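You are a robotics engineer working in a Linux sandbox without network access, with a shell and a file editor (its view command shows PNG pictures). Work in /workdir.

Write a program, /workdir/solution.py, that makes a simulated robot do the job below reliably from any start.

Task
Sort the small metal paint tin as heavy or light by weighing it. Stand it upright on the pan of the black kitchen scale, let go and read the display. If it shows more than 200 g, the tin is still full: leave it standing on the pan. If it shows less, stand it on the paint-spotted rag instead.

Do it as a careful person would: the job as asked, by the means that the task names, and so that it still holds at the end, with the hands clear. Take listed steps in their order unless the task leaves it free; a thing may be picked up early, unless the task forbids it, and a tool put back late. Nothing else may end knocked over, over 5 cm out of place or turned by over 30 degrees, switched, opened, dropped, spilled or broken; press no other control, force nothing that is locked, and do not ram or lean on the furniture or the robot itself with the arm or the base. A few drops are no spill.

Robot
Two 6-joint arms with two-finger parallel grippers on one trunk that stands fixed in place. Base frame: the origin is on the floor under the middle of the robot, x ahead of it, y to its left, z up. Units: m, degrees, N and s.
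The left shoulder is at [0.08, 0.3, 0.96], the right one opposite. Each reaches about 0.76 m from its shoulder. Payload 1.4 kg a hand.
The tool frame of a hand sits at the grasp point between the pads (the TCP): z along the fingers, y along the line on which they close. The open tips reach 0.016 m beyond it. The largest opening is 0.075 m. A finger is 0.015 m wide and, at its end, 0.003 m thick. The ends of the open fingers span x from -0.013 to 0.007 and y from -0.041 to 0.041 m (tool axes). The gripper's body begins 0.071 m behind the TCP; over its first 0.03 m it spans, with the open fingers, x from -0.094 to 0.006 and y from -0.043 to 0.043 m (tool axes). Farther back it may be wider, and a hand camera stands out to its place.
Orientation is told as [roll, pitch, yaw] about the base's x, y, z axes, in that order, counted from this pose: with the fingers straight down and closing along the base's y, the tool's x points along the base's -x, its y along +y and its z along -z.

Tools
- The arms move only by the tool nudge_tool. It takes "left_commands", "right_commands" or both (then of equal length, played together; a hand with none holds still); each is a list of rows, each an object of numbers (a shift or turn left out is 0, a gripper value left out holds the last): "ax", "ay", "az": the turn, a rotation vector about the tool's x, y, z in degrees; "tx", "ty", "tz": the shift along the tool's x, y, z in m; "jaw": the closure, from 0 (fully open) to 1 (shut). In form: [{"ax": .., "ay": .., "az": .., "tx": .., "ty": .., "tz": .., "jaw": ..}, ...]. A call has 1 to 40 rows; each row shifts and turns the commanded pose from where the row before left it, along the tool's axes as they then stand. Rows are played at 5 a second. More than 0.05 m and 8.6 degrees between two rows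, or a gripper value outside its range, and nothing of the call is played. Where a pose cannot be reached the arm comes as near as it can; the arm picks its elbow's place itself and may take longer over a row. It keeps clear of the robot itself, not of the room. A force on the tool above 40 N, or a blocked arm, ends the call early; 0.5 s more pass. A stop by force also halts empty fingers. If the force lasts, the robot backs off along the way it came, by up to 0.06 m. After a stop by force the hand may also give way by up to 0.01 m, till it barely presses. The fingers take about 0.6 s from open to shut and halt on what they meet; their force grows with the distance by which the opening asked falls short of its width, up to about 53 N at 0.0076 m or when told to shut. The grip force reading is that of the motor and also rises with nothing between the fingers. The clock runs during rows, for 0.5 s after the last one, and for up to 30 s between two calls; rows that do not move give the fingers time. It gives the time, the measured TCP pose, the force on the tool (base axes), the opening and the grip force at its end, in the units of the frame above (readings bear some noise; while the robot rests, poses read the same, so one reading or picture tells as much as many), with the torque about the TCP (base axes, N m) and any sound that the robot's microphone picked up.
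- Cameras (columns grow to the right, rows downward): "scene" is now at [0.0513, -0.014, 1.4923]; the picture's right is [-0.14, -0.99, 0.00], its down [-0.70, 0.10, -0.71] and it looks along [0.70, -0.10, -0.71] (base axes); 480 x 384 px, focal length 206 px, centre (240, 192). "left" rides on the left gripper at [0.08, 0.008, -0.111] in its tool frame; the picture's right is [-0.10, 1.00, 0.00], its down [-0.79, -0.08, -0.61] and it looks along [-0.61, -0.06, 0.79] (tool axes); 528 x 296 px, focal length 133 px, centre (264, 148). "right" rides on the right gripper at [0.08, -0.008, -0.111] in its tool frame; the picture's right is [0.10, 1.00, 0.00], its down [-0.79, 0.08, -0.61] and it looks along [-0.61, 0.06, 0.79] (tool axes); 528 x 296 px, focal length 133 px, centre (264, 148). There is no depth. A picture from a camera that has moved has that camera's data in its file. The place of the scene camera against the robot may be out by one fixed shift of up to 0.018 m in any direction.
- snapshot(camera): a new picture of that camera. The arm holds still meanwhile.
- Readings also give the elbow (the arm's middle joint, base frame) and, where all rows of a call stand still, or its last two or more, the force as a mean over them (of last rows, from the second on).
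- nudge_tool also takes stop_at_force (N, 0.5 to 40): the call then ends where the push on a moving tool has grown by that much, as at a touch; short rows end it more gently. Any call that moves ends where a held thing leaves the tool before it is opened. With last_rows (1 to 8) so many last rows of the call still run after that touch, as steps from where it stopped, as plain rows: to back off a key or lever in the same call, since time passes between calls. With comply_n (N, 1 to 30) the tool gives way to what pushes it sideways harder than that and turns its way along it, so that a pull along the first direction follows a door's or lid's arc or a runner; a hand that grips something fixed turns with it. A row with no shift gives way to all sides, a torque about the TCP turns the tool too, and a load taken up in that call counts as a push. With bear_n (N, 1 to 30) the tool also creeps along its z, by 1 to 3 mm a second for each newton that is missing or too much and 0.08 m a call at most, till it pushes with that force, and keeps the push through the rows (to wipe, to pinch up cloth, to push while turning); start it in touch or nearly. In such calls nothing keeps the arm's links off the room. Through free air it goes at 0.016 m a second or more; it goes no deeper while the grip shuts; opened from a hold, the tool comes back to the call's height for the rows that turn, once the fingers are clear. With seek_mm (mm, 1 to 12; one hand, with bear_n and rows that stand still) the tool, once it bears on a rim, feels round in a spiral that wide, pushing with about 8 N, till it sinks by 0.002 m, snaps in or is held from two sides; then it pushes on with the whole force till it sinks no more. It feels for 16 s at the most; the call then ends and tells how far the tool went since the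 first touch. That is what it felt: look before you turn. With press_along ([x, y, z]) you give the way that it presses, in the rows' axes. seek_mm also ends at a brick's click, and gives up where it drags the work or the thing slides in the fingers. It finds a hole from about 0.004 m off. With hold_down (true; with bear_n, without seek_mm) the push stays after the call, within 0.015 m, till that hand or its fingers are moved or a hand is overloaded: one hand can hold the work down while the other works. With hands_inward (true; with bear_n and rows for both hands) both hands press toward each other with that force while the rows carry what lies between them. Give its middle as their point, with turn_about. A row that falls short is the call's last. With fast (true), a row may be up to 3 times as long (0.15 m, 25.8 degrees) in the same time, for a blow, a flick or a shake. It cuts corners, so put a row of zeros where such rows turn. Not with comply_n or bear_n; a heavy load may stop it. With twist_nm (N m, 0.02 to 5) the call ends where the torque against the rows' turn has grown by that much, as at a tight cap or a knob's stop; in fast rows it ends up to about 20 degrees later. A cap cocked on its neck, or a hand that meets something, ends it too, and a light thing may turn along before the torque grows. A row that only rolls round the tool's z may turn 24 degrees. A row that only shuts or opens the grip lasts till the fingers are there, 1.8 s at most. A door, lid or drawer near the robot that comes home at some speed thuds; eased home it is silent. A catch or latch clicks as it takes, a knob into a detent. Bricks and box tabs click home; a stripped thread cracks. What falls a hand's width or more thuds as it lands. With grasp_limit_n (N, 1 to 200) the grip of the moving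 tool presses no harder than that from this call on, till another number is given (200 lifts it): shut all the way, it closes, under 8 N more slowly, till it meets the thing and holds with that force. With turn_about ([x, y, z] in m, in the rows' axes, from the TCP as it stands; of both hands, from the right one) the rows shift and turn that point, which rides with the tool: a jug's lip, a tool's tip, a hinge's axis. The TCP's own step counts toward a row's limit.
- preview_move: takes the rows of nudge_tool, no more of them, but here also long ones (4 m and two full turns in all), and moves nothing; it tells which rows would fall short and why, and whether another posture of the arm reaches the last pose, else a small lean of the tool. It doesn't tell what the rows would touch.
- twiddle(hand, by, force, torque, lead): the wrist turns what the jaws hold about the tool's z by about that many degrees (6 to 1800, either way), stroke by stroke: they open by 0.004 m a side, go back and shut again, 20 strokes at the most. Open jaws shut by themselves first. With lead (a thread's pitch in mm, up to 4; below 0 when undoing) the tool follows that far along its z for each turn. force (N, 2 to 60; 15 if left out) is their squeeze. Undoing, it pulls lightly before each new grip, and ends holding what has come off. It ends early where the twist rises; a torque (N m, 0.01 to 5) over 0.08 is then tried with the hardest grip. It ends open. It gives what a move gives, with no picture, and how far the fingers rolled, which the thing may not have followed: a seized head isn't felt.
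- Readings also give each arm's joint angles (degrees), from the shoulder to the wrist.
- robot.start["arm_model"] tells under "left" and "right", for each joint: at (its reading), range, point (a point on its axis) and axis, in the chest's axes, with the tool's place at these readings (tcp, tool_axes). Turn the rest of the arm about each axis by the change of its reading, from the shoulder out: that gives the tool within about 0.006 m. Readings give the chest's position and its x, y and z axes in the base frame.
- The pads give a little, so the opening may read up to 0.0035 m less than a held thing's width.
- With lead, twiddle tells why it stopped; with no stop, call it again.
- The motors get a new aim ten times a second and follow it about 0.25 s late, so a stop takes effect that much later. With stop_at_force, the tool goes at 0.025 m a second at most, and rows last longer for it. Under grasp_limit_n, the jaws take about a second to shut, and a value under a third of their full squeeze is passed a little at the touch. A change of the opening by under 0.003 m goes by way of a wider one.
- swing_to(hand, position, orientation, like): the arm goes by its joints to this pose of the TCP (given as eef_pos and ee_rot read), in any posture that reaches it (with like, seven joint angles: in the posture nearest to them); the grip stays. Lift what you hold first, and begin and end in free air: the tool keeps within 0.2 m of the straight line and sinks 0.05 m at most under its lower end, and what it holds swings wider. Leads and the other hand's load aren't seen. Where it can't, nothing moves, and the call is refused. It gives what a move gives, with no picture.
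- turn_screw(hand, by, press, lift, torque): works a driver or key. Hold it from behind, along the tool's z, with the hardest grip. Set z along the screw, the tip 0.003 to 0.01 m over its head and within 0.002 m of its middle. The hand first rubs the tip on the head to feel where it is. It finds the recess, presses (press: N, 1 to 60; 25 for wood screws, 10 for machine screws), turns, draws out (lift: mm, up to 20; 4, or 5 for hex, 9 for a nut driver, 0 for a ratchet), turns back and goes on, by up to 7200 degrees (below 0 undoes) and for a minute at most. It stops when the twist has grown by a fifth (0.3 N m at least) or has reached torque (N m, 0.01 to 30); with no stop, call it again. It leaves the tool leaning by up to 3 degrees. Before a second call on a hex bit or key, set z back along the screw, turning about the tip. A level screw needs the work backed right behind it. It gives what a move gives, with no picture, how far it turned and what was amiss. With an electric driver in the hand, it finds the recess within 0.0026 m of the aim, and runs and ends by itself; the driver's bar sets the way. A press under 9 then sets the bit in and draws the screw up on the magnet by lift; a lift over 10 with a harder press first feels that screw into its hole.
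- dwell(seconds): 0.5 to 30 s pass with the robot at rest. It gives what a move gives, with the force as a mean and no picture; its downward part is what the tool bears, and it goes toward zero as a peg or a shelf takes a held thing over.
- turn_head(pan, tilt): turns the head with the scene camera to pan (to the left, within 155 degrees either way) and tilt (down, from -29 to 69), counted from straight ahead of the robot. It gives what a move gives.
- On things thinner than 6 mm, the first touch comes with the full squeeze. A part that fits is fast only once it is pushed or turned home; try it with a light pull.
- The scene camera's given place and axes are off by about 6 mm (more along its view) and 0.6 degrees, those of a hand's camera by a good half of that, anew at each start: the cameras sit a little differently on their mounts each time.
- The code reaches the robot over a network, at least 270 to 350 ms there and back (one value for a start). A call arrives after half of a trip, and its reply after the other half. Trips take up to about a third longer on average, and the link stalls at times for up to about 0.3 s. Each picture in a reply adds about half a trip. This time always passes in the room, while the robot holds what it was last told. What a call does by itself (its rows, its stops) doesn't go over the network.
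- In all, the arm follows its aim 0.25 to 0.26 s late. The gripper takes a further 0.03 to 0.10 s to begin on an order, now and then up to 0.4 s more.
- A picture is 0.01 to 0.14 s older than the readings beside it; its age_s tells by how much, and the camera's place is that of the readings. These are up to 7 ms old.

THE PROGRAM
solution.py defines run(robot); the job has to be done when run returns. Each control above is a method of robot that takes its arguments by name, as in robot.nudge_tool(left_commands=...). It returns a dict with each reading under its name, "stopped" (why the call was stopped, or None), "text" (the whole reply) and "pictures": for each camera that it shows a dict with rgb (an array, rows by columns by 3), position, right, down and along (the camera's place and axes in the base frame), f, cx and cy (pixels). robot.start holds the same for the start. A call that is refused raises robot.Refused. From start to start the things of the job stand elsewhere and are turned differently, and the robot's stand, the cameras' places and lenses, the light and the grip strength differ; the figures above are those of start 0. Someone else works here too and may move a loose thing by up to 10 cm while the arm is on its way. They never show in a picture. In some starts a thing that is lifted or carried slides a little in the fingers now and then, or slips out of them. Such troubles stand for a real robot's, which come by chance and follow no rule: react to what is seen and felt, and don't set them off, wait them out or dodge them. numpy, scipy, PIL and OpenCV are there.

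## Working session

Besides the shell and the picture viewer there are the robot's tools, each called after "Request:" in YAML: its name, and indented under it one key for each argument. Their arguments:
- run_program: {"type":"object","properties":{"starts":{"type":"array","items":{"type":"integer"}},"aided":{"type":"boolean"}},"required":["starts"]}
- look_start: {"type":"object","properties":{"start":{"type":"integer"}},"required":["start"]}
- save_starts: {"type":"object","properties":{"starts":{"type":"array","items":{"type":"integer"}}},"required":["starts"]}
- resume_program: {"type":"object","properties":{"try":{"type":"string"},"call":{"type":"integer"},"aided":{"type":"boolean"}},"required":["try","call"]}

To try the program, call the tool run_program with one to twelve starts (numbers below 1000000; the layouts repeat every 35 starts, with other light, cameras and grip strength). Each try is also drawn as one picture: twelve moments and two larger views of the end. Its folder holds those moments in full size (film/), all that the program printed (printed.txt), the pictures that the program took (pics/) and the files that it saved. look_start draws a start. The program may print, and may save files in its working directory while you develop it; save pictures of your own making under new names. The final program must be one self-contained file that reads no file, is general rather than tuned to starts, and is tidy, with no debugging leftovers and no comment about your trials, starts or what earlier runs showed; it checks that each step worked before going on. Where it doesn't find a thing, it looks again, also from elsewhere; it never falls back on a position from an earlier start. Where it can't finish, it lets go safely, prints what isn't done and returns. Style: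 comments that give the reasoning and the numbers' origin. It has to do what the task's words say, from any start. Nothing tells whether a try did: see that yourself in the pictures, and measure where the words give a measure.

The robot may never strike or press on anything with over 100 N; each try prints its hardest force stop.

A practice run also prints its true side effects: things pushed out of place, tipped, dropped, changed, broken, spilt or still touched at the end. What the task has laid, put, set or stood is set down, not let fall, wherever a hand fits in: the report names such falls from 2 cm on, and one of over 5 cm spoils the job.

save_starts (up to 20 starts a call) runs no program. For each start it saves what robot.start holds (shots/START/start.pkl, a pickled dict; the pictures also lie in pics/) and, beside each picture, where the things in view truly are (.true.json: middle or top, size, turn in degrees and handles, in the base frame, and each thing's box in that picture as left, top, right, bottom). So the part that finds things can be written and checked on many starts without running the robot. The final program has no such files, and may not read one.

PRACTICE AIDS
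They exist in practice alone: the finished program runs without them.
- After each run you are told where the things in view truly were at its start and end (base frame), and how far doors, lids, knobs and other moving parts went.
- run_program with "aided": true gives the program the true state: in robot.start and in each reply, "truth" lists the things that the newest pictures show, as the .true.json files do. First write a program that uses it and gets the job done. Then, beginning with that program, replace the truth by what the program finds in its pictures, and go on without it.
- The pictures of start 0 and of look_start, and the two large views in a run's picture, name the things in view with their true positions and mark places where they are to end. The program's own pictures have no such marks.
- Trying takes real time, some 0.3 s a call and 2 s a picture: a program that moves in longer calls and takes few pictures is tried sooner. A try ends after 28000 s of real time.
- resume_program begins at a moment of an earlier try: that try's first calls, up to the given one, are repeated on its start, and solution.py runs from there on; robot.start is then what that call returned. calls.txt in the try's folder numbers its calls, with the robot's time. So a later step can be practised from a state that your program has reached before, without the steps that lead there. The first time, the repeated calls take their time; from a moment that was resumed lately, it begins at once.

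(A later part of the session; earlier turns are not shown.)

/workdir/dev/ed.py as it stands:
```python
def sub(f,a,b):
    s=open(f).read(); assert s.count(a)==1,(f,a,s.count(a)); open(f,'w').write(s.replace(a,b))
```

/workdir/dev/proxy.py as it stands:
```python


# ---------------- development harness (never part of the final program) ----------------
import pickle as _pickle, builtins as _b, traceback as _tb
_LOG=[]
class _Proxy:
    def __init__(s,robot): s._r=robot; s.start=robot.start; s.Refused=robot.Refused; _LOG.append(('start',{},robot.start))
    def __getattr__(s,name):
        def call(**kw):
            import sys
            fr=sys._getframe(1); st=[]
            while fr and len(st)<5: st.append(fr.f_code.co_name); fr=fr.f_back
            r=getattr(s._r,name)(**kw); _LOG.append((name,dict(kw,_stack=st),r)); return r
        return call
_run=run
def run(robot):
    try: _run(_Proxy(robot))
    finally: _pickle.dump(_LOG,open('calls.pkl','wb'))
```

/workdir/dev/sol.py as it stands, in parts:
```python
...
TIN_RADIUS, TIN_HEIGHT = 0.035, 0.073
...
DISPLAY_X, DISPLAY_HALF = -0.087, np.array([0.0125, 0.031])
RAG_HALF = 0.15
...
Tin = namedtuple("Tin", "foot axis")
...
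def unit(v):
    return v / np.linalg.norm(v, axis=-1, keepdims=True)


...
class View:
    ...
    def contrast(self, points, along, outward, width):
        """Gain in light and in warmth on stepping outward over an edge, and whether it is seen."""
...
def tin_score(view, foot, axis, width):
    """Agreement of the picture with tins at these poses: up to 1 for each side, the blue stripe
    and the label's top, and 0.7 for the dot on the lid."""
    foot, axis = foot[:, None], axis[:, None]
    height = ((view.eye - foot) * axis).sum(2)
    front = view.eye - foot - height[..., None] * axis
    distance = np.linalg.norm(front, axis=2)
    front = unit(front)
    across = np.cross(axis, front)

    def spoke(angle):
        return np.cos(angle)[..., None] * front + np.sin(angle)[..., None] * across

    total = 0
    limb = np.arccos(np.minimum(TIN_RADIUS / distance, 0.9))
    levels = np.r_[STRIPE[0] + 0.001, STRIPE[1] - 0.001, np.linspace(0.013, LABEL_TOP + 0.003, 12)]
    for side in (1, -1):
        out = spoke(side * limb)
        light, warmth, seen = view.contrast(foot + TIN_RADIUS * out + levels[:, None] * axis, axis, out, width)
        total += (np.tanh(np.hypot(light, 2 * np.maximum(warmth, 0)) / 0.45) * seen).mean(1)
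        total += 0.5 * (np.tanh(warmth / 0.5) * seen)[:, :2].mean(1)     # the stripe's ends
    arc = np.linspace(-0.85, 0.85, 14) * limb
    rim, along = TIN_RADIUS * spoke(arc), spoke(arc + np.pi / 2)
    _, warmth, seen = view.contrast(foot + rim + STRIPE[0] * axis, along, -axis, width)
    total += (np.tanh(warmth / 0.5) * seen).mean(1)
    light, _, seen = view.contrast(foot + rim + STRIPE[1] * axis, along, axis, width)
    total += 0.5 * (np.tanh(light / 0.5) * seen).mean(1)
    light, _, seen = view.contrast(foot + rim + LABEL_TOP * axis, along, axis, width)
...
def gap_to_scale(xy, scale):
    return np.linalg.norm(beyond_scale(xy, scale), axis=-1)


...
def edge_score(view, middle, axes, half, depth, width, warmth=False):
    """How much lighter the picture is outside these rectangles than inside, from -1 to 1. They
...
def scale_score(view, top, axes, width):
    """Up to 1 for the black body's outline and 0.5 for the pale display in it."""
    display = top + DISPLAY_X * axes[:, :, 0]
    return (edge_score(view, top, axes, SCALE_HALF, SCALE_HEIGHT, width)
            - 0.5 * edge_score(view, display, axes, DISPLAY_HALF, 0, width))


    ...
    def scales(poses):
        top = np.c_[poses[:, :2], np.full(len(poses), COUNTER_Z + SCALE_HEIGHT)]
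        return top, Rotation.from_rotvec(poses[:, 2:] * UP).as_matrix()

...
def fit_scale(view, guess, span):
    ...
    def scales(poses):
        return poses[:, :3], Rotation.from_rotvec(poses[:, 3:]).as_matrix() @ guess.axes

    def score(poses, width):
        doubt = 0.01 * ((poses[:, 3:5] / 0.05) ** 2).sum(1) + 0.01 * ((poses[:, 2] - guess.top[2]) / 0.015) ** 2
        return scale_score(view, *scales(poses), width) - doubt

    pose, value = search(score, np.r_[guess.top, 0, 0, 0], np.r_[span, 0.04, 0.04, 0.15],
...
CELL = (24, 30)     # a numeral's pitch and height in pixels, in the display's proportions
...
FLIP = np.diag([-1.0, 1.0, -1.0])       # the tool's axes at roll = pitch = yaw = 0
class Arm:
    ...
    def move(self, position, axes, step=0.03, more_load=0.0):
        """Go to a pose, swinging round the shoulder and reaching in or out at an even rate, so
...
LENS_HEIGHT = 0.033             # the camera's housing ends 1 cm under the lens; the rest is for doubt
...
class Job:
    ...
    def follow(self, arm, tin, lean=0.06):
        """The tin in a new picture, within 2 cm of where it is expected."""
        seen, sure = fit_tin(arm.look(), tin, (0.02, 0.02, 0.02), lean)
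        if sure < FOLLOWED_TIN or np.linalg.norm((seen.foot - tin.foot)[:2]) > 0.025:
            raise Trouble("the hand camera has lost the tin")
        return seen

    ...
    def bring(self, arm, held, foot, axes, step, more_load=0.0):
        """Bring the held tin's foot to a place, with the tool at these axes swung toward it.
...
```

```bash
cd /workdir && cat dev/p2.py dev/p3.py
```

```text
# ------------------------------------------------------------------ the display

# Pen strokes of plain bold numerals: each pair of figures is a point, x 0..6 and y 0..9 downward.
NUMERALS = ["20 40 51 63 66 58 49 29 18 06 03 11 20", "01 30 39|09 69", "01 20 40 61 62 54 17 09 69",
            "01 10 50 61 53 34 55 66 68 39 08 07", "59 50 40 06 07 67", "50 00 04 23 54 66 58 39 08",
            "51 40 10 01 03 07 18 39 58 66 54 33 14 05", "00 60 61 35 29",
            "34 13 01 10 50 61 53 34 05 08 39 68 65 34", "08 29 49 58 66 62 51 30 01 04 15 45 64"]
CELL = (24, 30)     # a numeral's pitch and height in pixels, in the display's proportions


def numeral_picture(strokes):
    big = np.zeros((CELL[1] * 8, CELL[0] * 8), "u1")
    for stroke in strokes.split("|"):
        points = np.array([[int(x), int(y)] for x, y in stroke.split()]) * 22 + [30, 21]
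        cv2.polylines(big, [points.astype("i4")], False, 255, 40)
    return cv2.GaussianBlur(cv2.resize(big, CELL, interpolation=cv2.INTER_AREA).astype("f4"), (0, 0), 1.4)


def display_ink(view, scale):
    """The display seen square on at 2 pixels a millimetre, 0 for ground and 1 for ink; None
    where it isn't wholly in view."""
    def frames(poses):
        return (scale.top + DISPLAY_X * scale.axes[:, 0] + poses[:, :3],
                Rotation.from_rotvec(poses[:, 3:]).as_matrix() @ scale.axes)

    pose, _ = climb(lambda poses: -edge_score(view, *frames(poses), DISPLAY_HALF, 0, 1.2),
                    np.zeros(6), np.array([0.002] * 3 + [0.015] * 3), 10)
    middle, axes = (part[0] for part in frames(pose[None]))
    x, y = np.meshgrid(*(np.arange(half, -half, -0.0005) for half in DISPLAY_HALF - 0.0012), indexing="ij")
    pixels = view.pixel(middle + np.dstack([x, y]) @ axes[:, :2].T)
    if view.sample(pixels)[..., 2].min() < 0.99:
        return None
    grey = view.sample(pixels, view.rgb).mean(2) + 1
    ground = cv2.blur(cv2.morphologyEx(grey, cv2.MORPH_CLOSE, np.ones((17, 17), "u1")), (9, 9))
    ink = np.maximum(1 - grey / ground, 0)
    return ink / max(np.percentile(ink, 98), 0.1)


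def read_grams(view, scale):
    """The number in front of the display's "g", or None where it isn't clearly legible."""
    ink = display_ink(view, scale)
    if ink is None:
        return None
    # Blur darkens the display's border, so the outer 3 mm and the outer millimetre don't count.
    dark = np.pad(ink[6:-6, 2:-2] > 0.55, ((6, 6), (2, 2)))
    columns = np.flatnonzero(dark.sum(0) >= 3)
    if len(columns) < 20:
        return None
    space = np.argmax(np.diff(columns))             # the widest gap parts number and unit
    left, right = columns[0], columns[space] + 1
    rows = 2 + np.flatnonzero((ink[2:-2, left + 4:right] > 0.55).sum(1) >= 3)
    if len(rows) < 12:
        return None
    zoom = CELL[1] / (rows[-1] + 1 - rows[0])
    count = max(1, round((right - left) * zoom / CELL[0] + 0.12))      # 0.12: the side bearings
    ink = cv2.resize(ink, None, fx=zoom, fy=zoom)
    patterns = [numeral_picture(strokes) for strokes in NUMERALS]
    grams = 0
    for place in range(count):
        middle = ((left + right) / 2 * zoom + (place - (count - 1) / 2) * CELL[0],
                  (rows[0] + rows[-1] + 1) / 2 * zoom)
        cell = cv2.getRectSubPix(ink, (CELL[0] + 5, CELL[1] + 4), (middle[0] - 0.5, middle[1] - 0.5))
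        likeness = [cv2.matchTemplate(cell, pattern, cv2.TM_CCOEFF_NORMED).max() for pattern in patterns]
        if max(likeness) < 0.6:
            return None
        grams = 10 * grams + int(np.argmax(likeness))
    return grams


# ------------------------------------------------------------------ the rag and the bare counter

def counter_grid(middle, span, step):
    x, y = np.meshgrid(*(np.arange(m - s, m + s + 1e-6, step) for m, s in zip(middle, span)), indexing="ij")
    return np.dstack([x, y, np.full_like(x, COUNTER_Z)])


def clutter(view):
    """The counter as a 5 mm grid, and where something covers it: all things here, even the clear
    jug, are greyer than the wood, which fills well over a quarter of the grid. The nearest 8 cm
    are left out, where wooden drawers or the floor could pass for the counter."""
    grid = counter_grid(WORK_MIDDLE, WORK_SPAN - [0.08, 0], 0.005)
    warmth = view.sample(view.pixel(grid))[..., 1]
    return grid, warmth < np.percentile(warmth, 75) - 0.14


def bare_spots(view):
    """Places with nothing but wood for 5.5 cm around: the tin's radius and 2 cm of doubt."""
    grid, covered = clutter(view)
    room = 0.005 * cv2.distanceTransform(np.pad(~covered, 1).astype("u1"), cv2.DIST_L2, 5)[1:-1, 1:-1]
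    return grid[::3, ::3][room[::3, ::3] > 0.055]


def spot_rag(view):
    """The rag in the head camera's picture, and its score: a pale square that is greyer than
    the wood round it and has spots of colour. The painted sheets are half its size."""
    patch = counter_grid((0, 0), (0.12, 0.12), 0.015)[..., :2].reshape(-1, 2)
    grid, covered = clutter(view)
    wood = np.median(view.sample(view.pixel(grid))[~covered], axis=0)

    def squares(poses):
        middle = np.c_[poses[:, :2], np.full(len(poses), COUNTER_Z)]
        return middle, Rotation.from_rotvec(poses[:, 2:] * UP).as_matrix()

    def score(poses, width):
        middle, axes = squares(poses)
        inside = view.sample(view.pixel(middle[:, None] + patch @ axes[:, :, :2].transpose(0, 2, 1)))
        pale = ((inside[..., 0] > wood[0] - 0.1) & (inside[..., 1] < wood[1] - 0.1)).mean(1)
        spotted = np.tanh(inside[..., 1].std(1) / 0.05)
        return pale ** 2 * spotted * edge_score(view, middle, axes, (RAG_HALF, RAG_HALF), 0, width, True)

    pose, value = search(score, np.array([0.75, 0, 0]), np.array([0.25, 0.6, np.pi / 4]),
                         np.array([0.015, 0.015, 0.1]), (5, 2), 4)
    return Rag(*(part[0] for part in squares(pose[None]))), value


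def depth_in_rag(points, rag):
    """How far points lie inside the rag's edge; below zero outside it."""
    return RAG_HALF - np.abs((points - rag.middle) @ rag.axes)[..., :2].max(-1)


def obstacles(view, rag):
    """Covered places beside the rag. Patches under 100 square centimetres are low things like
    the palette, which the hand passes over."""
    grid, covered = clutter(view)
    _, patch, figures, _ = cv2.connectedComponentsWithStats(covered.astype("u1"))
    large = figures[patch, cv2.CC_STAT_AREA] * 0.005 ** 2 > 0.01
    return grid[covered & large & (depth_in_rag(grid, rag) < -0.025)]


# ------------------------------------------------------------------ the arm

JOINTS = [0, 1, 3, 4, 5, 6]     # the readings list a third joint that this arm doesn't have
# Degrees by which each joint trails its command in free air (measured). Uncorrected, that is
# 1.5 cm of height between going up and going down.
FRICTION = np.array([0.13, 0.68, 0.5, 0.42, 0.17, 0.12])
STIFFNESS = np.array([80, 80, 80, 10, 10, 10])      # N m per radian (measured): 1 N sinks the hand by 7 mm
FLIP = np.diag([-1.0, 1.0, -1.0])       # the tool's axes at roll = pitch = yaw = 0


class Arm:
    """One arm with its hand camera. A pose is (TCP, tool axes as columns), as the motors read it."""

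    def __init__(self, robot, side):
        self.robot, self.side = robot, side
        start, model = robot.start, robot.start["arm_model"][side]
        chest, frame = np.array(start["chest position"]), np.array(start["chest axes"])
        self.zero = np.array(model["at"])[JOINTS]
        self.pivots = chest + np.array(model["point"])[JOINTS] @ frame
        self.hinges = unit(np.array(model["axis"])[JOINTS] @ frame)
        self.tool = (chest + model["tcp"] @ frame,
                     Rotation.from_matrix((model["tool_axes"] @ frame).T).as_matrix())
        self.base = self.pivots[0] * [1, 1, 0]
        upper, fore = np.diff(self.pivots[1:4], axis=0)
        self.length = np.linalg.norm(upper) + np.linalg.norm(fore)
        # The elbow stays bent by 12 degrees: straighter, it gains 3 mm and loses control.
        self.limits = np.array(model["range"])[JOINTS].T + [[2], [-2]]
        self.limits[0, 2] = self.zero[2] - angle_between(unit(upper), unit(fore)) + 12

        self.shut, self.gripped = False, 0.0
        self.note(start)
        self.aim_at_rest()
        picture = start["pictures"][side]
        self.mount = (picture["position"] - self.tcp) @ self.axes
        self.mount_axes = np.array([picture[key] for key in ("right", "down", "along")]) @ self.axes
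        self.shift = None               # of the camera on its mount; found at the first look
        self.offset = np.zeros(3)       # from a place as the head sees it to the same as this arm reads it

    # --- kinematics

    def forward(self, joints):
        position, axes = self.tool
        for pivot, hinge, angle in list(zip(self.pivots, self.hinges, np.radians(joints - self.zero)))[::-1]:
            rotation = turn(hinge * angle)
            position, axes = pivot + rotation @ (position - pivot), rotation @ axes
        return position, axes

    def solve(self, position, axes, near):
        """Joint angles that come nearest to a pose."""
        def miss(joints):
            there, turned = self.forward(joints)
            return 1e3 * np.r_[there - position, 0.3 * (turned - axes).ravel()]

        near = np.clip(near, self.limits[0] + 0.01, self.limits[1] - 0.01)
        return least_squares(miss, near, bounds=self.limits, xtol=1e-6).x

    def posture(self):
        """The present joint angles, taken from the pose, which is read more finely."""
        return self.solve(self.tcp, self.axes, self.joints)

    def bracing(self, joints, load):
        """Degrees by which the commands must lead for the joints to bear a load (newtons)."""
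        rise = [self.forward(joints + np.degrees(change))[0][2] for change in 1e-4 * np.eye(6)]
        lever = (np.array(rise) - self.forward(joints)[0][2]) / 1e-4
        return np.degrees(load * lever / STIFFNESS)

    def outward(self, point):
        return unit((point - self.base) * [1, 1, 0])

    def swing_between(self, a, b):
        a, b = self.outward(a), self.outward(b)
        return np.arctan2(np.cross(a, b)[2], a @ b)

    def facing(self, point, tilt):
        """Tool axes for reaching straight out to a point, the fingers `tilt` degrees off plumb."""
        swing = self.swing_between(self.base + [1, 0, 0], point)
        return turn(swing * UP) @ turn([0, -np.radians(tilt), 0]) @ FLIP

    def reaches(self, position, axes):
        """Whether the wrist is within the arm's length less 8 mm, an elbow bend of 20 degrees."""
        wrist = position + axes @ ((self.pivots[3] - self.tool[0]) @ self.tool[1])
        shoulder = (self.base + self.pivots[1, 2] * UP
                    + np.linalg.norm((self.pivots[1] - self.pivots[0])[:2]) * self.outward(position))
        return np.linalg.norm(wrist - shoulder) < self.length - 0.008

    # --- moving

    def note(self, reply):
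        self.tcp = np.array(reply[self.side + "_eef_pos"])
        self.axes = Rotation.from_euler("xyz", reply[self.side + "_ee_rot"], degrees=True).as_matrix() @ FLIP
        self.joints = np.array(reply[self.side + "_joint angles"])[JOINTS]
        self.width = reply[self.side + "_grip_width"]

    def aim_at_rest(self):
        """At the start and after a stop the robot's commanded pose is the measured one."""
        self.aim, self.commanded = (self.tcp, self.axes), self.posture()
        self.lead = np.zeros(6)         # degrees by which the commands allow for friction
        self.load = 0.0                 # newtons that they allow for

    def play(self, rows, aim, commanded):
        """Play rows that leave the robot's commanded pose at this aim and these joint angles."""
        reply = self.robot.nudge_tool(**{self.side + "_commands": rows})
        self.aim, self.commanded = aim, commanded
        self.note(reply)
        if reply["stopped"] or "out of reach" in reply["text"]:
            self.aim_at_rest()
        if reply["stopped"]:
            raise Trouble(reply["stopped"])

    def command(self, joint_path):
        """Put the commanded pose at these joint angles in turn."""
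        (position, axes), joints, rows = self.aim, self.commanded, []
        for goal in joint_path:
            # A row may span 5 cm and 8.6 degrees; 4 cm and 0.13 rad leave room for the path's bend.
            there, turned = self.forward(goal)
            parts = 1 + int(max(np.linalg.norm(there - position) / 0.04,
                                np.linalg.norm(turn_of(axes.T @ turned)) / 0.13))
            for joints in np.linspace(joints, goal, parts + 1)[1:]:
                there, turned = self.forward(joints)
                step = np.r_[(there - position) @ axes, np.degrees(turn_of(axes.T @ turned))]
                rows.append(dict(zip(("tx", "ty", "tz", "ax", "ay", "az"), step.tolist())))
                position, axes = there, turned
        self.play(rows + [{}], (position, axes), joints)    # a still row lets the joints come to rest

    def move(self, position, axes, step=0.03, more_load=0.0):
        """Go to a pose, swinging round the shoulder and reaching in or out at an even rate, so
        that no joint turns back on the way. Each joint's command leads by its friction and by
        what the load bends it; more_load is taken up little by little on the way."""
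        swing = self.swing_between(self.tcp, position)
        shift = self.base + turn(-swing * UP) @ (position - self.base) - self.tcp
        rotation = turn_of(turn(-swing * UP) @ axes @ self.axes.T)
        # A row takes one step or 5 degrees, and a call has room for 40 rows, split ones included.
        count = min(30, 1 + int(max(np.linalg.norm(position - self.tcp) / step,
                                    np.degrees(abs(swing) + np.linalg.norm(rotation)) / 5)))
        first = joints = settled = self.posture()
        lag = self.lead = self.commanded - first - self.bracing(first, self.load)
        path = []
        for part in np.arange(1, count + 1) / count:
            swung = turn(part * swing * UP)
            joints = self.solve(self.base + swung @ (self.tcp + part * shift - self.base),
                                swung @ turn(part * rotation) @ self.axes, joints)
            way = np.sign(joints - settled) * (np.abs(joints - settled) > FRICTION / 4)
            # A joint that now sticks harder than usual needs that much lead for a short way; but
            # 0.7 degrees more at the most, or the push on an obstacle would grow and grow.
            sticking = np.where(np.abs(joints - first) < 1.5, way * lag, 0)
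            self.lead = np.where(way != 0, way * np.clip(sticking, FRICTION, FRICTION + 0.7), self.lead)
            settled = np.where(way != 0, joints, settled)
            path.append(settled + self.lead + self.bracing(settled, self.load + part * more_load))
        self.load += more_load
        self.command(path)

    def feel_load(self):
        """Take the load from how far the joints trail their commands beyond their friction."""
        joints = self.posture()
        per_newton = self.bracing(joints, 1.0)
        self.load = (self.commanded - joints - self.lead) @ per_newton / (per_newton @ per_newton)

    def sidestep(self, distance):
        """Go that far to the left by the first joint alone, which leaves the height as it is."""
        swung = turn(UP * distance / np.linalg.norm((self.tcp - self.base)[:2]))
        self.move(self.base + swung @ (self.tcp - self.base), swung @ self.axes)

    def relax(self):
        """Stop pressing, so that the hand stays where it is when the fingers open."""
        self.load = 0.0
        self.command(np.linspace(self.commanded, self.posture(), 5)[1:])

    def grip(self, shut):
        self.shut, self.load = shut, 0.0
        self.play([{"jaw": float(shut)}], self.aim, self.commanded)
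        self.gripped = self.width

    def holds(self):
        """The fingers are shut on something as wide as the tin (the pads give up to 3.5 mm), and
        have not closed in since: on the loose lid alone they read 2 mm less."""
        return self.shut and 0.063 < self.width < 0.0735 and self.width > self.gripped - 0.0015

    def drawn_in(self, toward):
        """A pose short of the counter's edge and above all that stands on it."""
        return self.base + 0.29 * self.outward(toward) + 1.03 * UP, self.facing(toward, 45)

    # --- looking

    def look(self):
        picture = self.robot.snapshot(camera=self.side)["pictures"][self.side]
        if self.shift is None:
            pictures = [self.robot.start["pictures"][self.side], picture]
            self.shift = camera_shift(pictures, self.mount, self.mount_axes)
        return View(picture, self.axes @ self.shift)
```

```bash
cd /workdir && cat dev/p4.py; cat dev/build.sh
```

```text
# ------------------------------------------------------------------ planning a move

# The hand reaches farther the nearer to level it is, but its camera, which hangs under the
# wrist, then comes closer to the counter. So the least tilt that reaches is taken.
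TILTS = range(45, 70, 3)
LENS_HEIGHT = 0.033             # the camera's housing ends 1 cm under the lens; the rest is for doubt
CARRY_Z = COUNTER_Z + 0.041     # the tin's foot passes 2 cm over the scale
PAN_SLACK = 0.018               # half of the room that the tin has on the pan

Plan = namedtuple("Plan", "arm tilt goal")


def grip_pose(arm, tin, tilt):
    """The pose that holds a tin 6 mm behind the pads' middle: above its centre of mass, so that
    it hangs plumb; with the pads, which span 2 cm, under the lid; and higher if that is needed to
    keep the camera off what the tin stands on."""
    axes = arm.facing(tin.foot, tilt)
    lean = (tin.axis @ axes[:, 1]) * axes[:, 1]
    axes = turn(np.cross(UP, lean)) @ axes          # the pads lie flat on the tin's sides
    height = max(0.056, LENS_HEIGHT - (axes @ (arm.mount + [0, 0, 0.006]))[2])
    return tin.foot + height * tin.axis + 0.006 * axes[:, 2], axes


def can_hold(arm, foot, tilt, scale):
    """Whether the arm can hold the tin at this place and draw back 8 cm from it, with its
    camera 4 cm aside of the scale or well above it."""
    if not arm.reaches(*grip_pose(arm, Tin(foot + arm.offset, UP), tilt)):
        return False
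    position, axes = grip_pose(arm, Tin(foot, UP), tilt)
    lens = position + axes @ arm.mount
    track = lens - np.linspace(0, 0.08, 5)[:, None] * arm.outward(foot)
    return gap_to_scale(track[:, :2], scale).min() > 0.04 or lens[2] > scale.top[2] + LENS_HEIGHT - 0.001


def can_deliver(arm, goal, tilt, scale):
    return all(can_hold(arm, foot, tilt, scale) for foot in (np.r_[goal[:2], CARRY_Z], goal))


def plan_move(arms, foot, goal, slack, scale):
    """The arm and tilt that take the tin from foot to goal, or None. The farther the arm must
    stretch, the more of the slack is used to bring the goal toward it."""
    for tilt in TILTS:
        for arm in arms:
            nearer = goal - slack * (tilt - TILTS[0]) / (TILTS[-1] - TILTS[0]) * arm.outward(goal)
            if can_hold(arm, foot, tilt, scale) and can_deliver(arm, nearer, tilt, scale):
                return Plan(arm, tilt, nearer)
    return None


def plan_handover(arms, foot, goal, slack, scale, view):
    """The move to a bare spot from which the other arm can go on to the goal: the one that
    stretches the arms least, a degree of tilt weighing as much as 10 cm of way."""
    choices = []
    for spot in bare_spots(view):
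        first = plan_move(arms, foot, spot, 0, scale)
        second = first and plan_move(arms, spot, goal, slack, scale)
        if second:
            choices.append((first.tilt + second.tilt + 10 * np.linalg.norm(spot - foot), first))
    if not choices:
        raise Trouble("no arm reaches that far")
    return min(choices, key=lambda choice: choice[0])[1]


def place_on_rag(arms, rag, scale, view):
    """The place deepest in the rag that an arm reaches with 8 cm of room to either side: 4.5 cm
    for the open hand and the rest for doubt. The rag may lie so far back that only a strip at its
    edge is within reach; the tin's middle must then be 12 mm inside it."""
    spots = counter_grid(rag.middle[:2], (1.5 * RAG_HALF, 1.5 * RAG_HALF), 0.006).reshape(-1, 3)
    depth, blocked = depth_in_rag(spots, rag), obstacles(view, rag)
    # Of places about equally deep, the one nearer to the scale is taken.
    merit = np.minimum(depth, TIN_RADIUS + 0.015) - 0.1 * np.linalg.norm(spots - scale.top, axis=1)
    for spot in spots[[index for index in np.argsort(-merit) if depth[index] > 0.012]]:
        for arm in arms:
            hand = spot - np.linspace(0, 0.2, 9)[:, None, None] * arm.outward(spot)
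            if (can_deliver(arm, spot, TILTS[-1], scale)
                    and (np.linalg.norm(blocked - hand, axis=2) > 0.08).all()):
                return spot
    raise Trouble("no place on the rag is within reach")


# ------------------------------------------------------------------ the job

# Each lies between the scores of the thing itself and those of look-alikes. Where the tin is
# only followed from one picture to the next there are no look-alikes, and less will do.
SURE_TIN, FOLLOWED_TIN, SURE_SCALE, SURE_RAG = 2.75, 2.1, 0.62, 0.33
ROUNDS = 12     # the longest way, with two handovers, takes six; the rest is for mishaps


class Job:
    def __init__(self, robot):
        self.robot = robot
        self.arms = [Arm(robot, side) for side in ("right", "left")]
        self.head = None
        self.grams = None

    # --- the head's view

    def head_view(self, direction=(5, 45)):
        if direction != self.head:
            self.robot.turn_head(pan=direction[0], tilt=direction[1])
            self.head = direction
        return View(self.robot.snapshot(camera="scene")["pictures"]["scene"])

    def look_round(self):
        """Pictures with the arms drawn in; then from other angles, with the arms swung aside."""
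        for aside, direction in ((0, (5, 45)), (0.5, (20, 50)), (0.5, (-15, 38))):
            for arm in self.arms:
                self.park(arm, aside)
            yield self.head_view(direction)

    def survey(self):
        for view in self.look_round():
            scale, sure = spot_scale(view)
            if sure > SURE_SCALE:
                tin, sure = spot_tin(view, scale)
                if sure > SURE_TIN:
                    return view, tin, scale
        raise Trouble("the scale and a standing tin are not both in sight")

    def find_rag(self):
        for view in self.look_round():
            rag, sure = spot_rag(view)
            if sure > SURE_RAG:
                return view, rag
        raise Trouble("the rag is not in sight")

    # --- getting clear

    def park(self, arm, aside=0.0):
        """Bring the empty hand back by the way it came: out from round the tin, up, in, aside."""
        out = arm.outward(arm.tcp)
        if (arm.tcp - arm.base) @ out > 0.38 and arm.tcp[2] < 1.0:
            arm.move(arm.tcp - 0.05 * out + 0.012 * UP, arm.axes, 0.01)
            arm.move(np.r_[(arm.tcp - 0.04 * out)[:2], 1.03], arm.facing(arm.tcp, 45))
        for toward in (arm.tcp, arm.base + [1, aside * np.sign(arm.base[1]), 0]):
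            position, axes = arm.drawn_in(toward)
            if np.linalg.norm(position - arm.tcp) > 0.025:
                arm.move(position, axes)

    def let_go(self):
        """Open the hands; what is still between the fingers is first stood down on the spot."""
        for arm in self.arms:
            if arm.shut and arm.width > 0.05:
                self.set_down(arm, arm.tcp[2] - 0.02)
            elif arm.shut:
                arm.grip(False)

    # --- taking the tin

    def approach(self, arm, tin, scale):
        """Look down on the tin from 20 cm off. Gives it as the arm reads it, and so ties the
        arm's readings to the head's view. That needs the tin to be where the head saw it."""
        foot = tin.foot + arm.offset
        arm.move(*arm.drawn_in(foot))
        arm.move(foot - 0.13 * arm.outward(foot) + 0.15 * UP, arm.facing(foot, 45))
        seen, sure = fit_tin(arm.look(), Tin(foot, tin.axis), (0.06, 0.06, 0.035), 0.12)
        again, sure_again = spot_tin(self.head_view(self.head), scale)
        if sure_again > SURE_TIN and np.linalg.norm(again.foot - tin.foot) > 0.012:
            raise Trouble("the head sees the tin in another place")
        if sure < SURE_TIN or np.linalg.norm((seen.foot - tin.foot)[:2]) > 0.045:
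            raise Trouble("the hand camera doesn't see the tin where the head did")
        arm.offset = seen.foot - tin.foot
        return seen

    def follow(self, arm, tin, lean=0.06):
        """The tin in a new picture, within 2 cm of where it is expected."""
        seen, sure = fit_tin(arm.look(), tin, (0.02, 0.02, 0.02), lean)
        if sure < FOLLOWED_TIN or np.linalg.norm((seen.foot - tin.foot)[:2]) > 0.025:
            raise Trouble("the hand camera has lost the tin")
        return seen

    def line_up(self, arm, tin, tilt, back, play):
        """Bring the open fingers to `back` short of the grip, till the picture shows them within
        `play` of it sideways. Twice that will do if the joints stick."""
        for attempt in range(8):
            position, axes = grip_pose(arm, tin, tilt)
            out = arm.outward(tin.foot)
            error = position - back * out - arm.tcp
            left = error @ np.cross(tin.axis, out)
            allowed = 1 if attempt < 5 else 2
            if attempt == 0 or abs(error[2]) > allowed * (play + 0.003):
                arm.move(position - back * out, axes, 0.015)
            elif abs(left) > allowed * play:
                arm.sidestep(left)
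            else:
                return tin
            tin = self.follow(arm, tin)
        raise Trouble("the fingers don't line up with the tin")

    def take(self, arm, tin, tilt):
        """Slide the fingers round the tin and shut them. Gives the tin as it is then held."""
        # A last look from above the lid's level shows whether the way down is still free.
        position, axes = grip_pose(arm, tin, tilt)
        arm.move(position - 0.07 * arm.outward(tin.foot) + 0.05 * UP, axes, 0.015)
        tin = self.line_up(arm, self.follow(arm, tin), tilt, 0.07, 0.005)
        tin = self.line_up(arm, tin, tilt, 0.032, 0.0013)   # the fingers clear it by 2.5 mm a side
        for _ in range(5):
            out = arm.outward(arm.tcp)
            error = grip_pose(arm, tin, tilt)[0] - arm.tcp
            near_lid = (arm.tcp - tin.foot) @ tin.axis > TIN_HEIGHT - 0.010 and error[2] < -0.004
            if error @ out < 0.005 and not near_lid:
                break
            arm.move(arm.tcp + (error @ out) * out + error[2] * UP, arm.axes, 0.006)
            tin = self.follow(arm, tin)
        else:
            raise Trouble("the fingers don't get round the tin")
        arm.grip(True)
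        if not arm.holds():
            raise Trouble(f"the fingers shut to {arm.width:.3f} m, which is not the tin")
        return self.follow(arm, tin)

    # --- carrying and setting down

    def bring(self, arm, held, foot, axes, step, more_load=0.0):
        """Bring the held tin's foot to a place, with the tool at these axes swung toward it.
        The tin is looked at after each move: if it hangs lower, the hand goes higher."""
        axes = turn(arm.swing_between(arm.base + np.cross(axes[:, 1], UP), foot) * UP) @ axes
        for _ in range(3):
            before = (arm.tcp, arm.axes)
            arm.move(foot + axes @ arm.axes.T @ (arm.tcp - held.foot), axes, step, more_load)
            arm.feel_load()
            if not arm.holds():
                raise Trouble("the tin has slipped from the fingers")
            turned = arm.axes @ before[1].T
            held = self.follow(arm, Tin(arm.tcp + turned @ (held.foot - before[0]), turned @ held.axis), 0.12)
            if arm.tcp[2] - held.foot[2] > TIN_HEIGHT + 0.004:      # going higher would pull the lid off
                raise Trouble("the tin has slid down to its lid")
            if abs(held.foot[2] - foot[2]) < 0.007:
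                break
            step, more_load = 0.006, 0.0    # the loaded arm trails: a sudden rise reads as a blocked arm
        if held.foot[2] < foot[2] - 0.015:
            raise Trouble("the tin doesn't come up high enough to pass over the scale")
        return held

    def carry(self, arm, held, goal, axes):
        """Carry the tin to above the goal: 2 cm to try how it hangs, then 9 cm at a time."""
        start, end = held.foot, np.r_[goal[:2], CARRY_Z] + arm.offset
        way = np.linalg.norm(end - start)
        for gone in np.linspace(min(0.02, way), way, 1 + int(np.ceil(max(way - 0.02, 0) / 0.09))):
            held = self.bring(arm, held, np.r_[(start + gone * unit(end - start))[:2], end[2]], axes, 0.02)
        return held

    def set_down(self, arm, height):
        """Lower the tin till it stands, expected at this height of the TCP, and let go. The force
        reading is too noisy for that; but the hand stops sinking while its command goes on."""
        position, axes = arm.tcp.copy(), arm.axes
        for position[2] in min(position[2] - 0.004, height + 0.004) - 0.006 * np.arange(9):
            before = arm.tcp[2]
            arm.move(position, axes, 0.004)
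            if before - arm.tcp[2] < 0.002 and arm.tcp[2] - position[2] > 0.008:   # pressing with 1 N
                break
        arm.relax()
        arm.grip(False)

    def move_tin(self, view, tin, scale, goal, slack=0.0):
        """Stand the tin at the goal or, if no one arm can, where the other can take it over."""
        plan = plan_move(self.arms, tin.foot, goal, slack, scale)
        if plan is None:
            plan = plan_handover(self.arms, tin.foot, goal, slack, scale, view)
            goal, slack = plan.goal, 0.0
        arm = plan.arm
        seen = self.approach(arm, tin, scale)
        plan = plan_move([arm], tin.foot, goal, slack, scale)
        if plan is None:
            raise Trouble("the way is longer than it looked")
        held = self.take(arm, seen, plan.tilt)
        arm.offset = held.foot - tin.foot

        # The hand rolls a leaning tin upright. Its tilt must stay, for the reach and the camera.
        sideways = np.cross(UP, arm.outward(held.foot))
        axes = turn(np.cross((tin.axis @ sideways) * sideways, UP)) @ arm.axes
        # Higher up the arm reaches 12 mm less far. The limit weight is the first guess of the load.
        lifted = np.r_[tin.foot[:2], CARRY_Z] + arm.offset - 0.012 * arm.outward(held.foot)
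        held = self.bring(arm, held, lifted, axes, 0.006, LIMIT_G * 0.00981)
        goal = plan.goal
        held = self.carry(arm, held, goal, axes)

        if gap_to_scale(goal[:2], scale) == 0:
            again, sure = spot_scale(self.head_view(self.head))
            if sure > SURE_SCALE and np.linalg.norm(again.top - scale.top) > 0.02:
                print("The scale has been moved.")
                goal = pan_of(again) - PAN_SLACK / 2 * arm.outward(again.top)
                goal = goal if can_deliver(arm, goal, plan.tilt, again) else tin.foot
                held = self.carry(arm, held, goal, axes)
        self.set_down(arm, arm.tcp[2] + goal[2] + arm.offset[2] - held.foot[2])

    # --- weighing

    def read_scale(self, tin, scale):
        """Read the display with the nearer hand's camera, the open fingers short of the tin and
        above the scale, till two pictures from different places agree."""
        arm = min(self.arms, key=lambda arm: np.linalg.norm(scale.top - arm.base))
        foot = self.approach(arm, tin, scale).foot
        scale, readings = Scale(scale.top + arm.offset, scale.axes), []
        for back, up in ((0.075, 0.085), (0.065, 0.07), (0.08, 0.065), (0.07, 0.055), (0.09, 0.08)):
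            position = foot - back * arm.outward(foot) + up * UP
            # The steeper the hand, the more squarely its camera looks down on the display.
            tilt = next((t for t in range(36, 60, 3) if arm.reaches(position, arm.facing(foot, t))), 60)
            arm.move(position, arm.facing(foot, tilt), 0.015)
            view = arm.look()
            seen, sure = fit_scale(view, scale, (0.04, 0.04, 0.015))
            grams = read_grams(view, seen) if sure > SURE_SCALE else None
            if grams and grams in readings:
                return grams
            readings.append(grams)
        raise Trouble(f"the display gives no clear weight: {readings}")

    # --- the whole

    def step(self):
        """Clear the hands, look how things stand and do what comes next; True if nothing does."""
        self.let_go()
        view, tin, scale = self.survey()
        if self.grams is not None and self.grams <= LIMIT_G:
            view, rag = self.find_rag()
            if depth_in_rag(tin.foot, rag) > 0.005:
                return True
            self.move_tin(view, tin, scale, place_on_rag(self.arms, rag, scale, view))
        elif not on_pan(tin, scale):
            self.move_tin(view, tin, scale, pan_of(scale), PAN_SLACK)
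        elif self.grams is None:
            self.grams = self.read_scale(tin, scale)
            print(f"The display shows {self.grams} g.")
        else:
            return True
        return False

    def sort(self):
        for _ in range(ROUNDS):
            try:
                if self.step():
                    print("Done: the tin is", "full and stands on the pan." if self.grams > LIMIT_G
                          else "light and stands on the rag.")
                    return
            except (Trouble, self.robot.Refused) as trouble:
                print("Looking again:", trouble)
        print("Not done: the tin", "is not weighed." if self.grams is None
              else f"weighs {self.grams} g but is not seen standing where it belongs.")
        try:
            self.let_go()
            for arm in self.arms:
                self.park(arm)
        except (Trouble, self.robot.Refused) as trouble:
            print("The hands may not be clear:", trouble)


def run(robot):
    Job(robot).sort()
cd /workdir; cat dev/p1.py dev/p2.py dev/p3.py dev/p4.py > dev/sol.py; cat dev/sol.py dev/trace.py $1 dev/proxy.py > solution.py
```

```bash
cd /workdir/dev && cat ed.py && awk 'length>104 {print FILENAME": "FNR": "length}' p1.py p2.py p3.py p4.py; cat trace.py proxy.py scan.py; python3 -m pyflakes sol.py 2>&1 | head
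```

```text
def sub(f,a,b):
    s=open(f).read(); assert s.count(a)==1,(f,a,s.count(a)); open(f,'w').write(s.replace(a,b))
p1.py: 175: 111
p1.py: 295: 112
p2.py: 18: 106
p2.py: 31: 107
p2.py: 65: 105
p2.py: 75: 108
p2.py: 111: 105
p3.py: 9: 107
p3.py: 39: 107
p3.py: 45: 109
p3.py: 92: 109
p4.py: 34: 105
p4.py: 227: 110
p4.py: 228: 105
p4.py: 232: 105
p4.py: 242: 107


# ---------------- development harness (never part of the final program) ----------------
def _note(*a):
    np.set_printoptions(precision=1,suppress=True,linewidth=200)
    ck=[r['clock'] for n,kw,r in _LOG if isinstance(r,dict) and r.get('clock') is not None][-1]
    print('%3d %5.1f'%(len(_LOG)-1,ck),*a,file=open('notes.txt','a'))
def _true():
    T={}
    for n,kw,r in _LOG:
        for t in (r.get('truth') or []) if isinstance(r,dict) else []: T[t['name']]=t
    return T
def _wrap(owner,name,after):
    f=owner[name] if isinstance(owner,dict) else getattr(owner,name)
    def g(*a,**k):
        r=f(*a,**k); np.set_printoptions(precision=1,suppress=True,linewidth=200); after(r,*a,**k); return r
    if isinstance(owner,dict): owner[name]=g
    else: setattr(owner,name,g)
_ARM=[None]
def _t_look(r,arm): _ARM[0]=arm
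def _t_fit(r,*a,**k):
    import sys
    arm=_ARM[0]; tin,sure=r; o=arm.outward(arm.tcp); B=np.array([o,np.cross(UP,o),UP]); tt=_true().get('small enamel tin')
    who=[n for n in (sys._getframe(i).f_code.co_name for i in range(2,6)) if n in('approach','line_up','take','bring')][0]
    _note(who[:5].ljust(5),arm.side[0],B@(tin.foot-arm.tcp)*1e3,np.degrees(B@tin.axis)[:2],'%.2f'%sure,('w %.4f N %.1f'%(arm.width,arm.load)) if arm.shut else '',('T %s %s'%((np.array(tt['centre'])*1e3).astype(int),tt['tilt'])) if tt else '')
def _t_tin(r,view,scale):
    T=_true(); d=r[0].foot-pan_of(scale); tr=''
    if 'small enamel tin' in T and 'kitchen scale pan' in T: tr=(np.array(T['small enamel tin']['centre'])-T['kitchen scale pan']['top'])[:2]*1e3
    _note('HEAD tin %.2f'%r[1],d[:2]*1e3,tr)
_wrap(Arm,'look',_t_look); _wrap(globals(),'fit_tin',_t_fit); _wrap(globals(),'spot_tin',_t_tin)
_wrap(globals(),'spot_scale',lambda r,v:_note('HEAD scale %.2f'%r[1],r[0].top[:2]*1e3))
_wrap(globals(),'spot_rag',lambda r,v:_note('HEAD rag %.2f'%r[1],r[0].middle[:2]*1e3))
_wrap(globals(),'fit_scale',lambda r,*a:_note('scale %.2f'%r[1]))
_wrap(globals(),'read_grams',lambda r,*a:_note('read',r))
_wrap(Job,'take',lambda r,j,arm,tin,tilt:_note('TAKEN',arm.side,tilt,arm.offset*1e3))
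_wrap(Job,'set_down',lambda r,j,arm,h:_note('DOWN %.1f'%((arm.tcp[2]-h)*1e3)))


# ---------------- development harness (never part of the final program) ----------------
import pickle as _pickle, builtins as _b, traceback as _tb
_LOG=[]
class _Proxy:
    def __init__(s,robot): s._r=robot; s.start=robot.start; s.Refused=robot.Refused; _LOG.append(('start',{},robot.start))
    def __getattr__(s,name):
        def call(**kw):
            import sys
            fr=sys._getframe(1); st=[]
            while fr and len(st)<5: st.append(fr.f_code.co_name); fr=fr.f_back
            r=getattr(s._r,name)(**kw); _LOG.append((name,dict(kw,_stack=st),r)); return r
        return call
_run=run
def run(robot):
    try: _run(_Proxy(robot))
    finally: _pickle.dump(_LOG,open('calls.pkl','wb'))
import sys,glob,re,numpy as np,pickle
for d in sorted(glob.glob('runs/%s_*'%sys.argv[1]),key=lambda s:int(s.split('start')[1])):
    N=open(d+'/notes.txt').read().splitlines()
    def nums(l): return [float(x) for x in re.findall(r'-?\d+\.?\d*',l)]
    mins={}
    zs=[];ws=[];foot=[];taken=[];down=[];lines=0
    for l in N:
        k=l.split()[2]; n=nums(l)
        if k in('appro','line_','take','bring'):
            mins[k]=min(mins.get(k,9),n[7])
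            if k=='line_': lines+=1
            if k=='bring': zs.append(n[4]); ws.append(n[8]); 
            if k=='bring' and ' T ' in l: foot.append(n[-2]-905)
        if k=='TAKEN': taken.append(l.split()[3][0]+l.split()[4])
        if k=='DOWN': down.append(n[2])
        if k=='HEAD' and 'tin' in l: last=l
    sc=[nums(l)[2] for l in N if 'HEAD scale' in l]; rd=[l.split()[-1] for l in N if ' read ' in l]
    P=[l for l in open(d+'/printed.txt').read().splitlines() if not l.startswith(('The display shows 314','Done: the tin is full'))]
    print(d[5:].ljust(12),taken,'min',[mins.get(k) for k in('appro','line_','take','bring')],'n',lines,'z %.0f..%.0f'%(min(zs),max(zs)) if zs else '','w',min(ws) if ws else '','foot',(min(foot[1:] or foot),max(foot)) if foot else '','dn',down,'sc',min(sc),rd,last[19:],P or '')
python3.13: No module named pyflakes
```

```bash
cd /workdir/dev && cat > e9.py <<'EOF'
from ed import sub
sub('p1.py','''    """Agreement of the picture with tins at these poses: up to 1 for each side, the blue stripe
    and the label's top, and 0.7 for the dot on the lid."""''',
'''    """Agreement of the picture with tins at these poses. Each edge that a tin must show adds
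    about 1: its sides, the blue stripe, the label's top, the rim and the dot on the lid. The blue
    parts count half as much again, since no other round thing here has them."""''')
sub('p1.py','''        light, warmth, seen = view.contrast(foot + TIN_RADIUS * out + levels[:, None] * axis, axis, out, width)
''','''        edge = foot + TIN_RADIUS * out + levels[:, None] * axis
        light, warmth, seen = view.contrast(edge, axis, out, width)
''')
sub('p1.py','''        doubt = 0.01 * ((poses[:, 3:5] / 0.05) ** 2).sum(1) + 0.01 * ((poses[:, 2] - guess.top[2]) / 0.015) ** 2
        return scale_score(view, *scales(poses), width) - doubt
''','''        doubt = ((poses[:, 3:5] / 0.05) ** 2).sum(1) + ((poses[:, 2] - guess.top[2]) / 0.015) ** 2
        return scale_score(view, *scales(poses), width) - 0.01 * doubt
''')
sub('p2.py','''    return cv2.GaussianBlur(cv2.resize(big, CELL, interpolation=cv2.INTER_AREA).astype("f4"), (0, 0), 1.4)
''','''    small = cv2.resize(big, CELL, interpolation=cv2.INTER_AREA).astype("f4")
    return cv2.GaussianBlur(small, (0, 0), 1.4)
''')
sub('p2.py','''    x, y = np.meshgrid(*(np.arange(half, -half, -0.0005) for half in DISPLAY_HALF - 0.0012), indexing="ij")
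''','''    ticks = [np.arange(half, -half, -0.0005) for half in DISPLAY_HALF - 0.0012]
    x, y = np.meshgrid(*ticks, indexing="ij")
''')
sub('p2.py','''        likeness = [cv2.matchTemplate(cell, pattern, cv2.TM_CCOEFF_NORMED).max() for pattern in patterns]
''','''        likeness = [cv2.matchTemplate(cell, each, cv2.TM_CCOEFF_NORMED).max() for each in patterns]
''')
sub('p2.py','''    x, y = np.meshgrid(*(np.arange(m - s, m + s + 1e-6, step) for m, s in zip(middle, span)), indexing="ij")
''','''    ticks = [np.arange(m - s, m + s + 1e-6, step) for m, s in zip(middle, span)]
    x, y = np.meshgrid(*ticks, indexing="ij")
''')
sub('p2.py','''        return pale ** 2 * spotted * edge_score(view, middle, axes, (RAG_HALF, RAG_HALF), 0, width, True)
''','''        outline = edge_score(view, middle, axes, (RAG_HALF, RAG_HALF), 0, width, warmth=True)
        return pale ** 2 * spotted * outline
''')
sub('p3.py','''STIFFNESS = np.array([80, 80, 80, 10, 10, 10])      # N m per radian (measured): 1 N sinks the hand by 7 mm
''','''# N m per radian (measured): at full stretch, 1 N sinks the hand by 7 mm.
STIFFNESS = np.array([80, 80, 80, 10, 10, 10])
''')
sub('p3.py','''        self.offset = np.zeros(3)       # from a place as the head sees it to the same as this arm reads it
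''','''        self.offset = np.zeros(3)       # a place as this arm reads it, less the same as the head sees it
'''.replace('a place as this arm reads it, less the same as the head sees it','from a place as the head sees it to where this arm reads it'))
sub('p3.py','''        for pivot, hinge, angle in list(zip(self.pivots, self.hinges, np.radians(joints - self.zero)))[::-1]:
''','''        angles = np.radians(joints - self.zero)
        for pivot, hinge, angle in zip(self.pivots[::-1], self.hinges[::-1], angles[::-1]):
''')
sub('p3.py','''        self.axes = Rotation.from_euler("xyz", reply[self.side + "_ee_rot"], degrees=True).as_matrix() @ FLIP
''','''        angles = reply[self.side + "_ee_rot"]
        self.axes = Rotation.from_euler("xyz", angles, degrees=True).as_matrix() @ FLIP
''')
sub('p4.py','''    return gap_to_scale(track[:, :2], scale).min() > 0.04 or lens[2] > scale.top[2] + LENS_HEIGHT - 0.001
''','''    above = lens[2] > scale.top[2] + LENS_HEIGHT - 0.001
    return above or gap_to_scale(track[:, :2], scale).min() > 0.04
''')
sub('p4.py','''            held = self.follow(arm, Tin(arm.tcp + turned @ (held.foot - before[0]), turned @ held.axis), 0.12)
            if arm.tcp[2] - held.foot[2] > TIN_HEIGHT + 0.004:      # going higher would pull the lid off
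''','''            expected = Tin(arm.tcp + turned @ (held.foot - before[0]), turned @ held.axis)
            held = self.follow(arm, expected, 0.12)
            if arm.tcp[2] - held.foot[2] > TIN_HEIGHT + 0.004:      # any higher pulls the lid off
''')
sub('p4.py','''            step, more_load = 0.006, 0.0    # the loaded arm trails: a sudden rise reads as a blocked arm
''','''            step, more_load = 0.006, 0.0    # the loaded arm trails: a sudden rise reads as blocked
''')
sub('p4.py','''            held = self.bring(arm, held, np.r_[(start + gone * unit(end - start))[:2], end[2]], axes, 0.02)
''','''            foot = start + gone * unit(end - start)
            held = self.bring(arm, held, np.r_[foot[:2], end[2]], axes, 0.02)
''')
sub('p4.py','''        position, axes = arm.tcp.copy(), arm.axes
        for position[2] in min(position[2] - 0.004, height + 0.004) - 0.006 * np.arange(9):
            before = arm.tcp[2]
            arm.move(position, axes, 0.004)
            if before - arm.tcp[2] < 0.002 and arm.tcp[2] - position[2] > 0.008:   # pressing with 1 N
''','''        xy, axes = arm.tcp[:2], arm.axes
        for z in min(arm.tcp[2] - 0.004, height + 0.004) - 0.006 * np.arange(9):
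            before = arm.tcp[2]
            arm.move(np.r_[xy, z], axes, 0.004)
            if before - arm.tcp[2] < 0.002 and arm.tcp[2] - z > 0.008:      # pressing with 1 N
''')
EOF
python3 e9.py && cd .. && sh dev/build.sh && awk 'length>104 {print FILENAME": "FNR": "length}' dev/sol.py; python3 - <<'EOF'
import ast,re,collections
src=open('/workdir/dev/sol.py').read()
t=ast.parse(src)
names=[n.name for n in ast.walk(t) if isinstance(n,(ast.FunctionDef,ast.ClassDef))]
for n in t.body:
    if isinstance(n,ast.Assign):
        for x in ast.walk(n.targets[0]):
            if isinstance(x,ast.Name): names.append(x.id)
for n in set(names):
    c=len(re.findall(r'\b'+n+r'\b',src))
    if c<2: print('unused',n)
print(len(src.splitlines()))
EOF
```

```text
unused run
982
```

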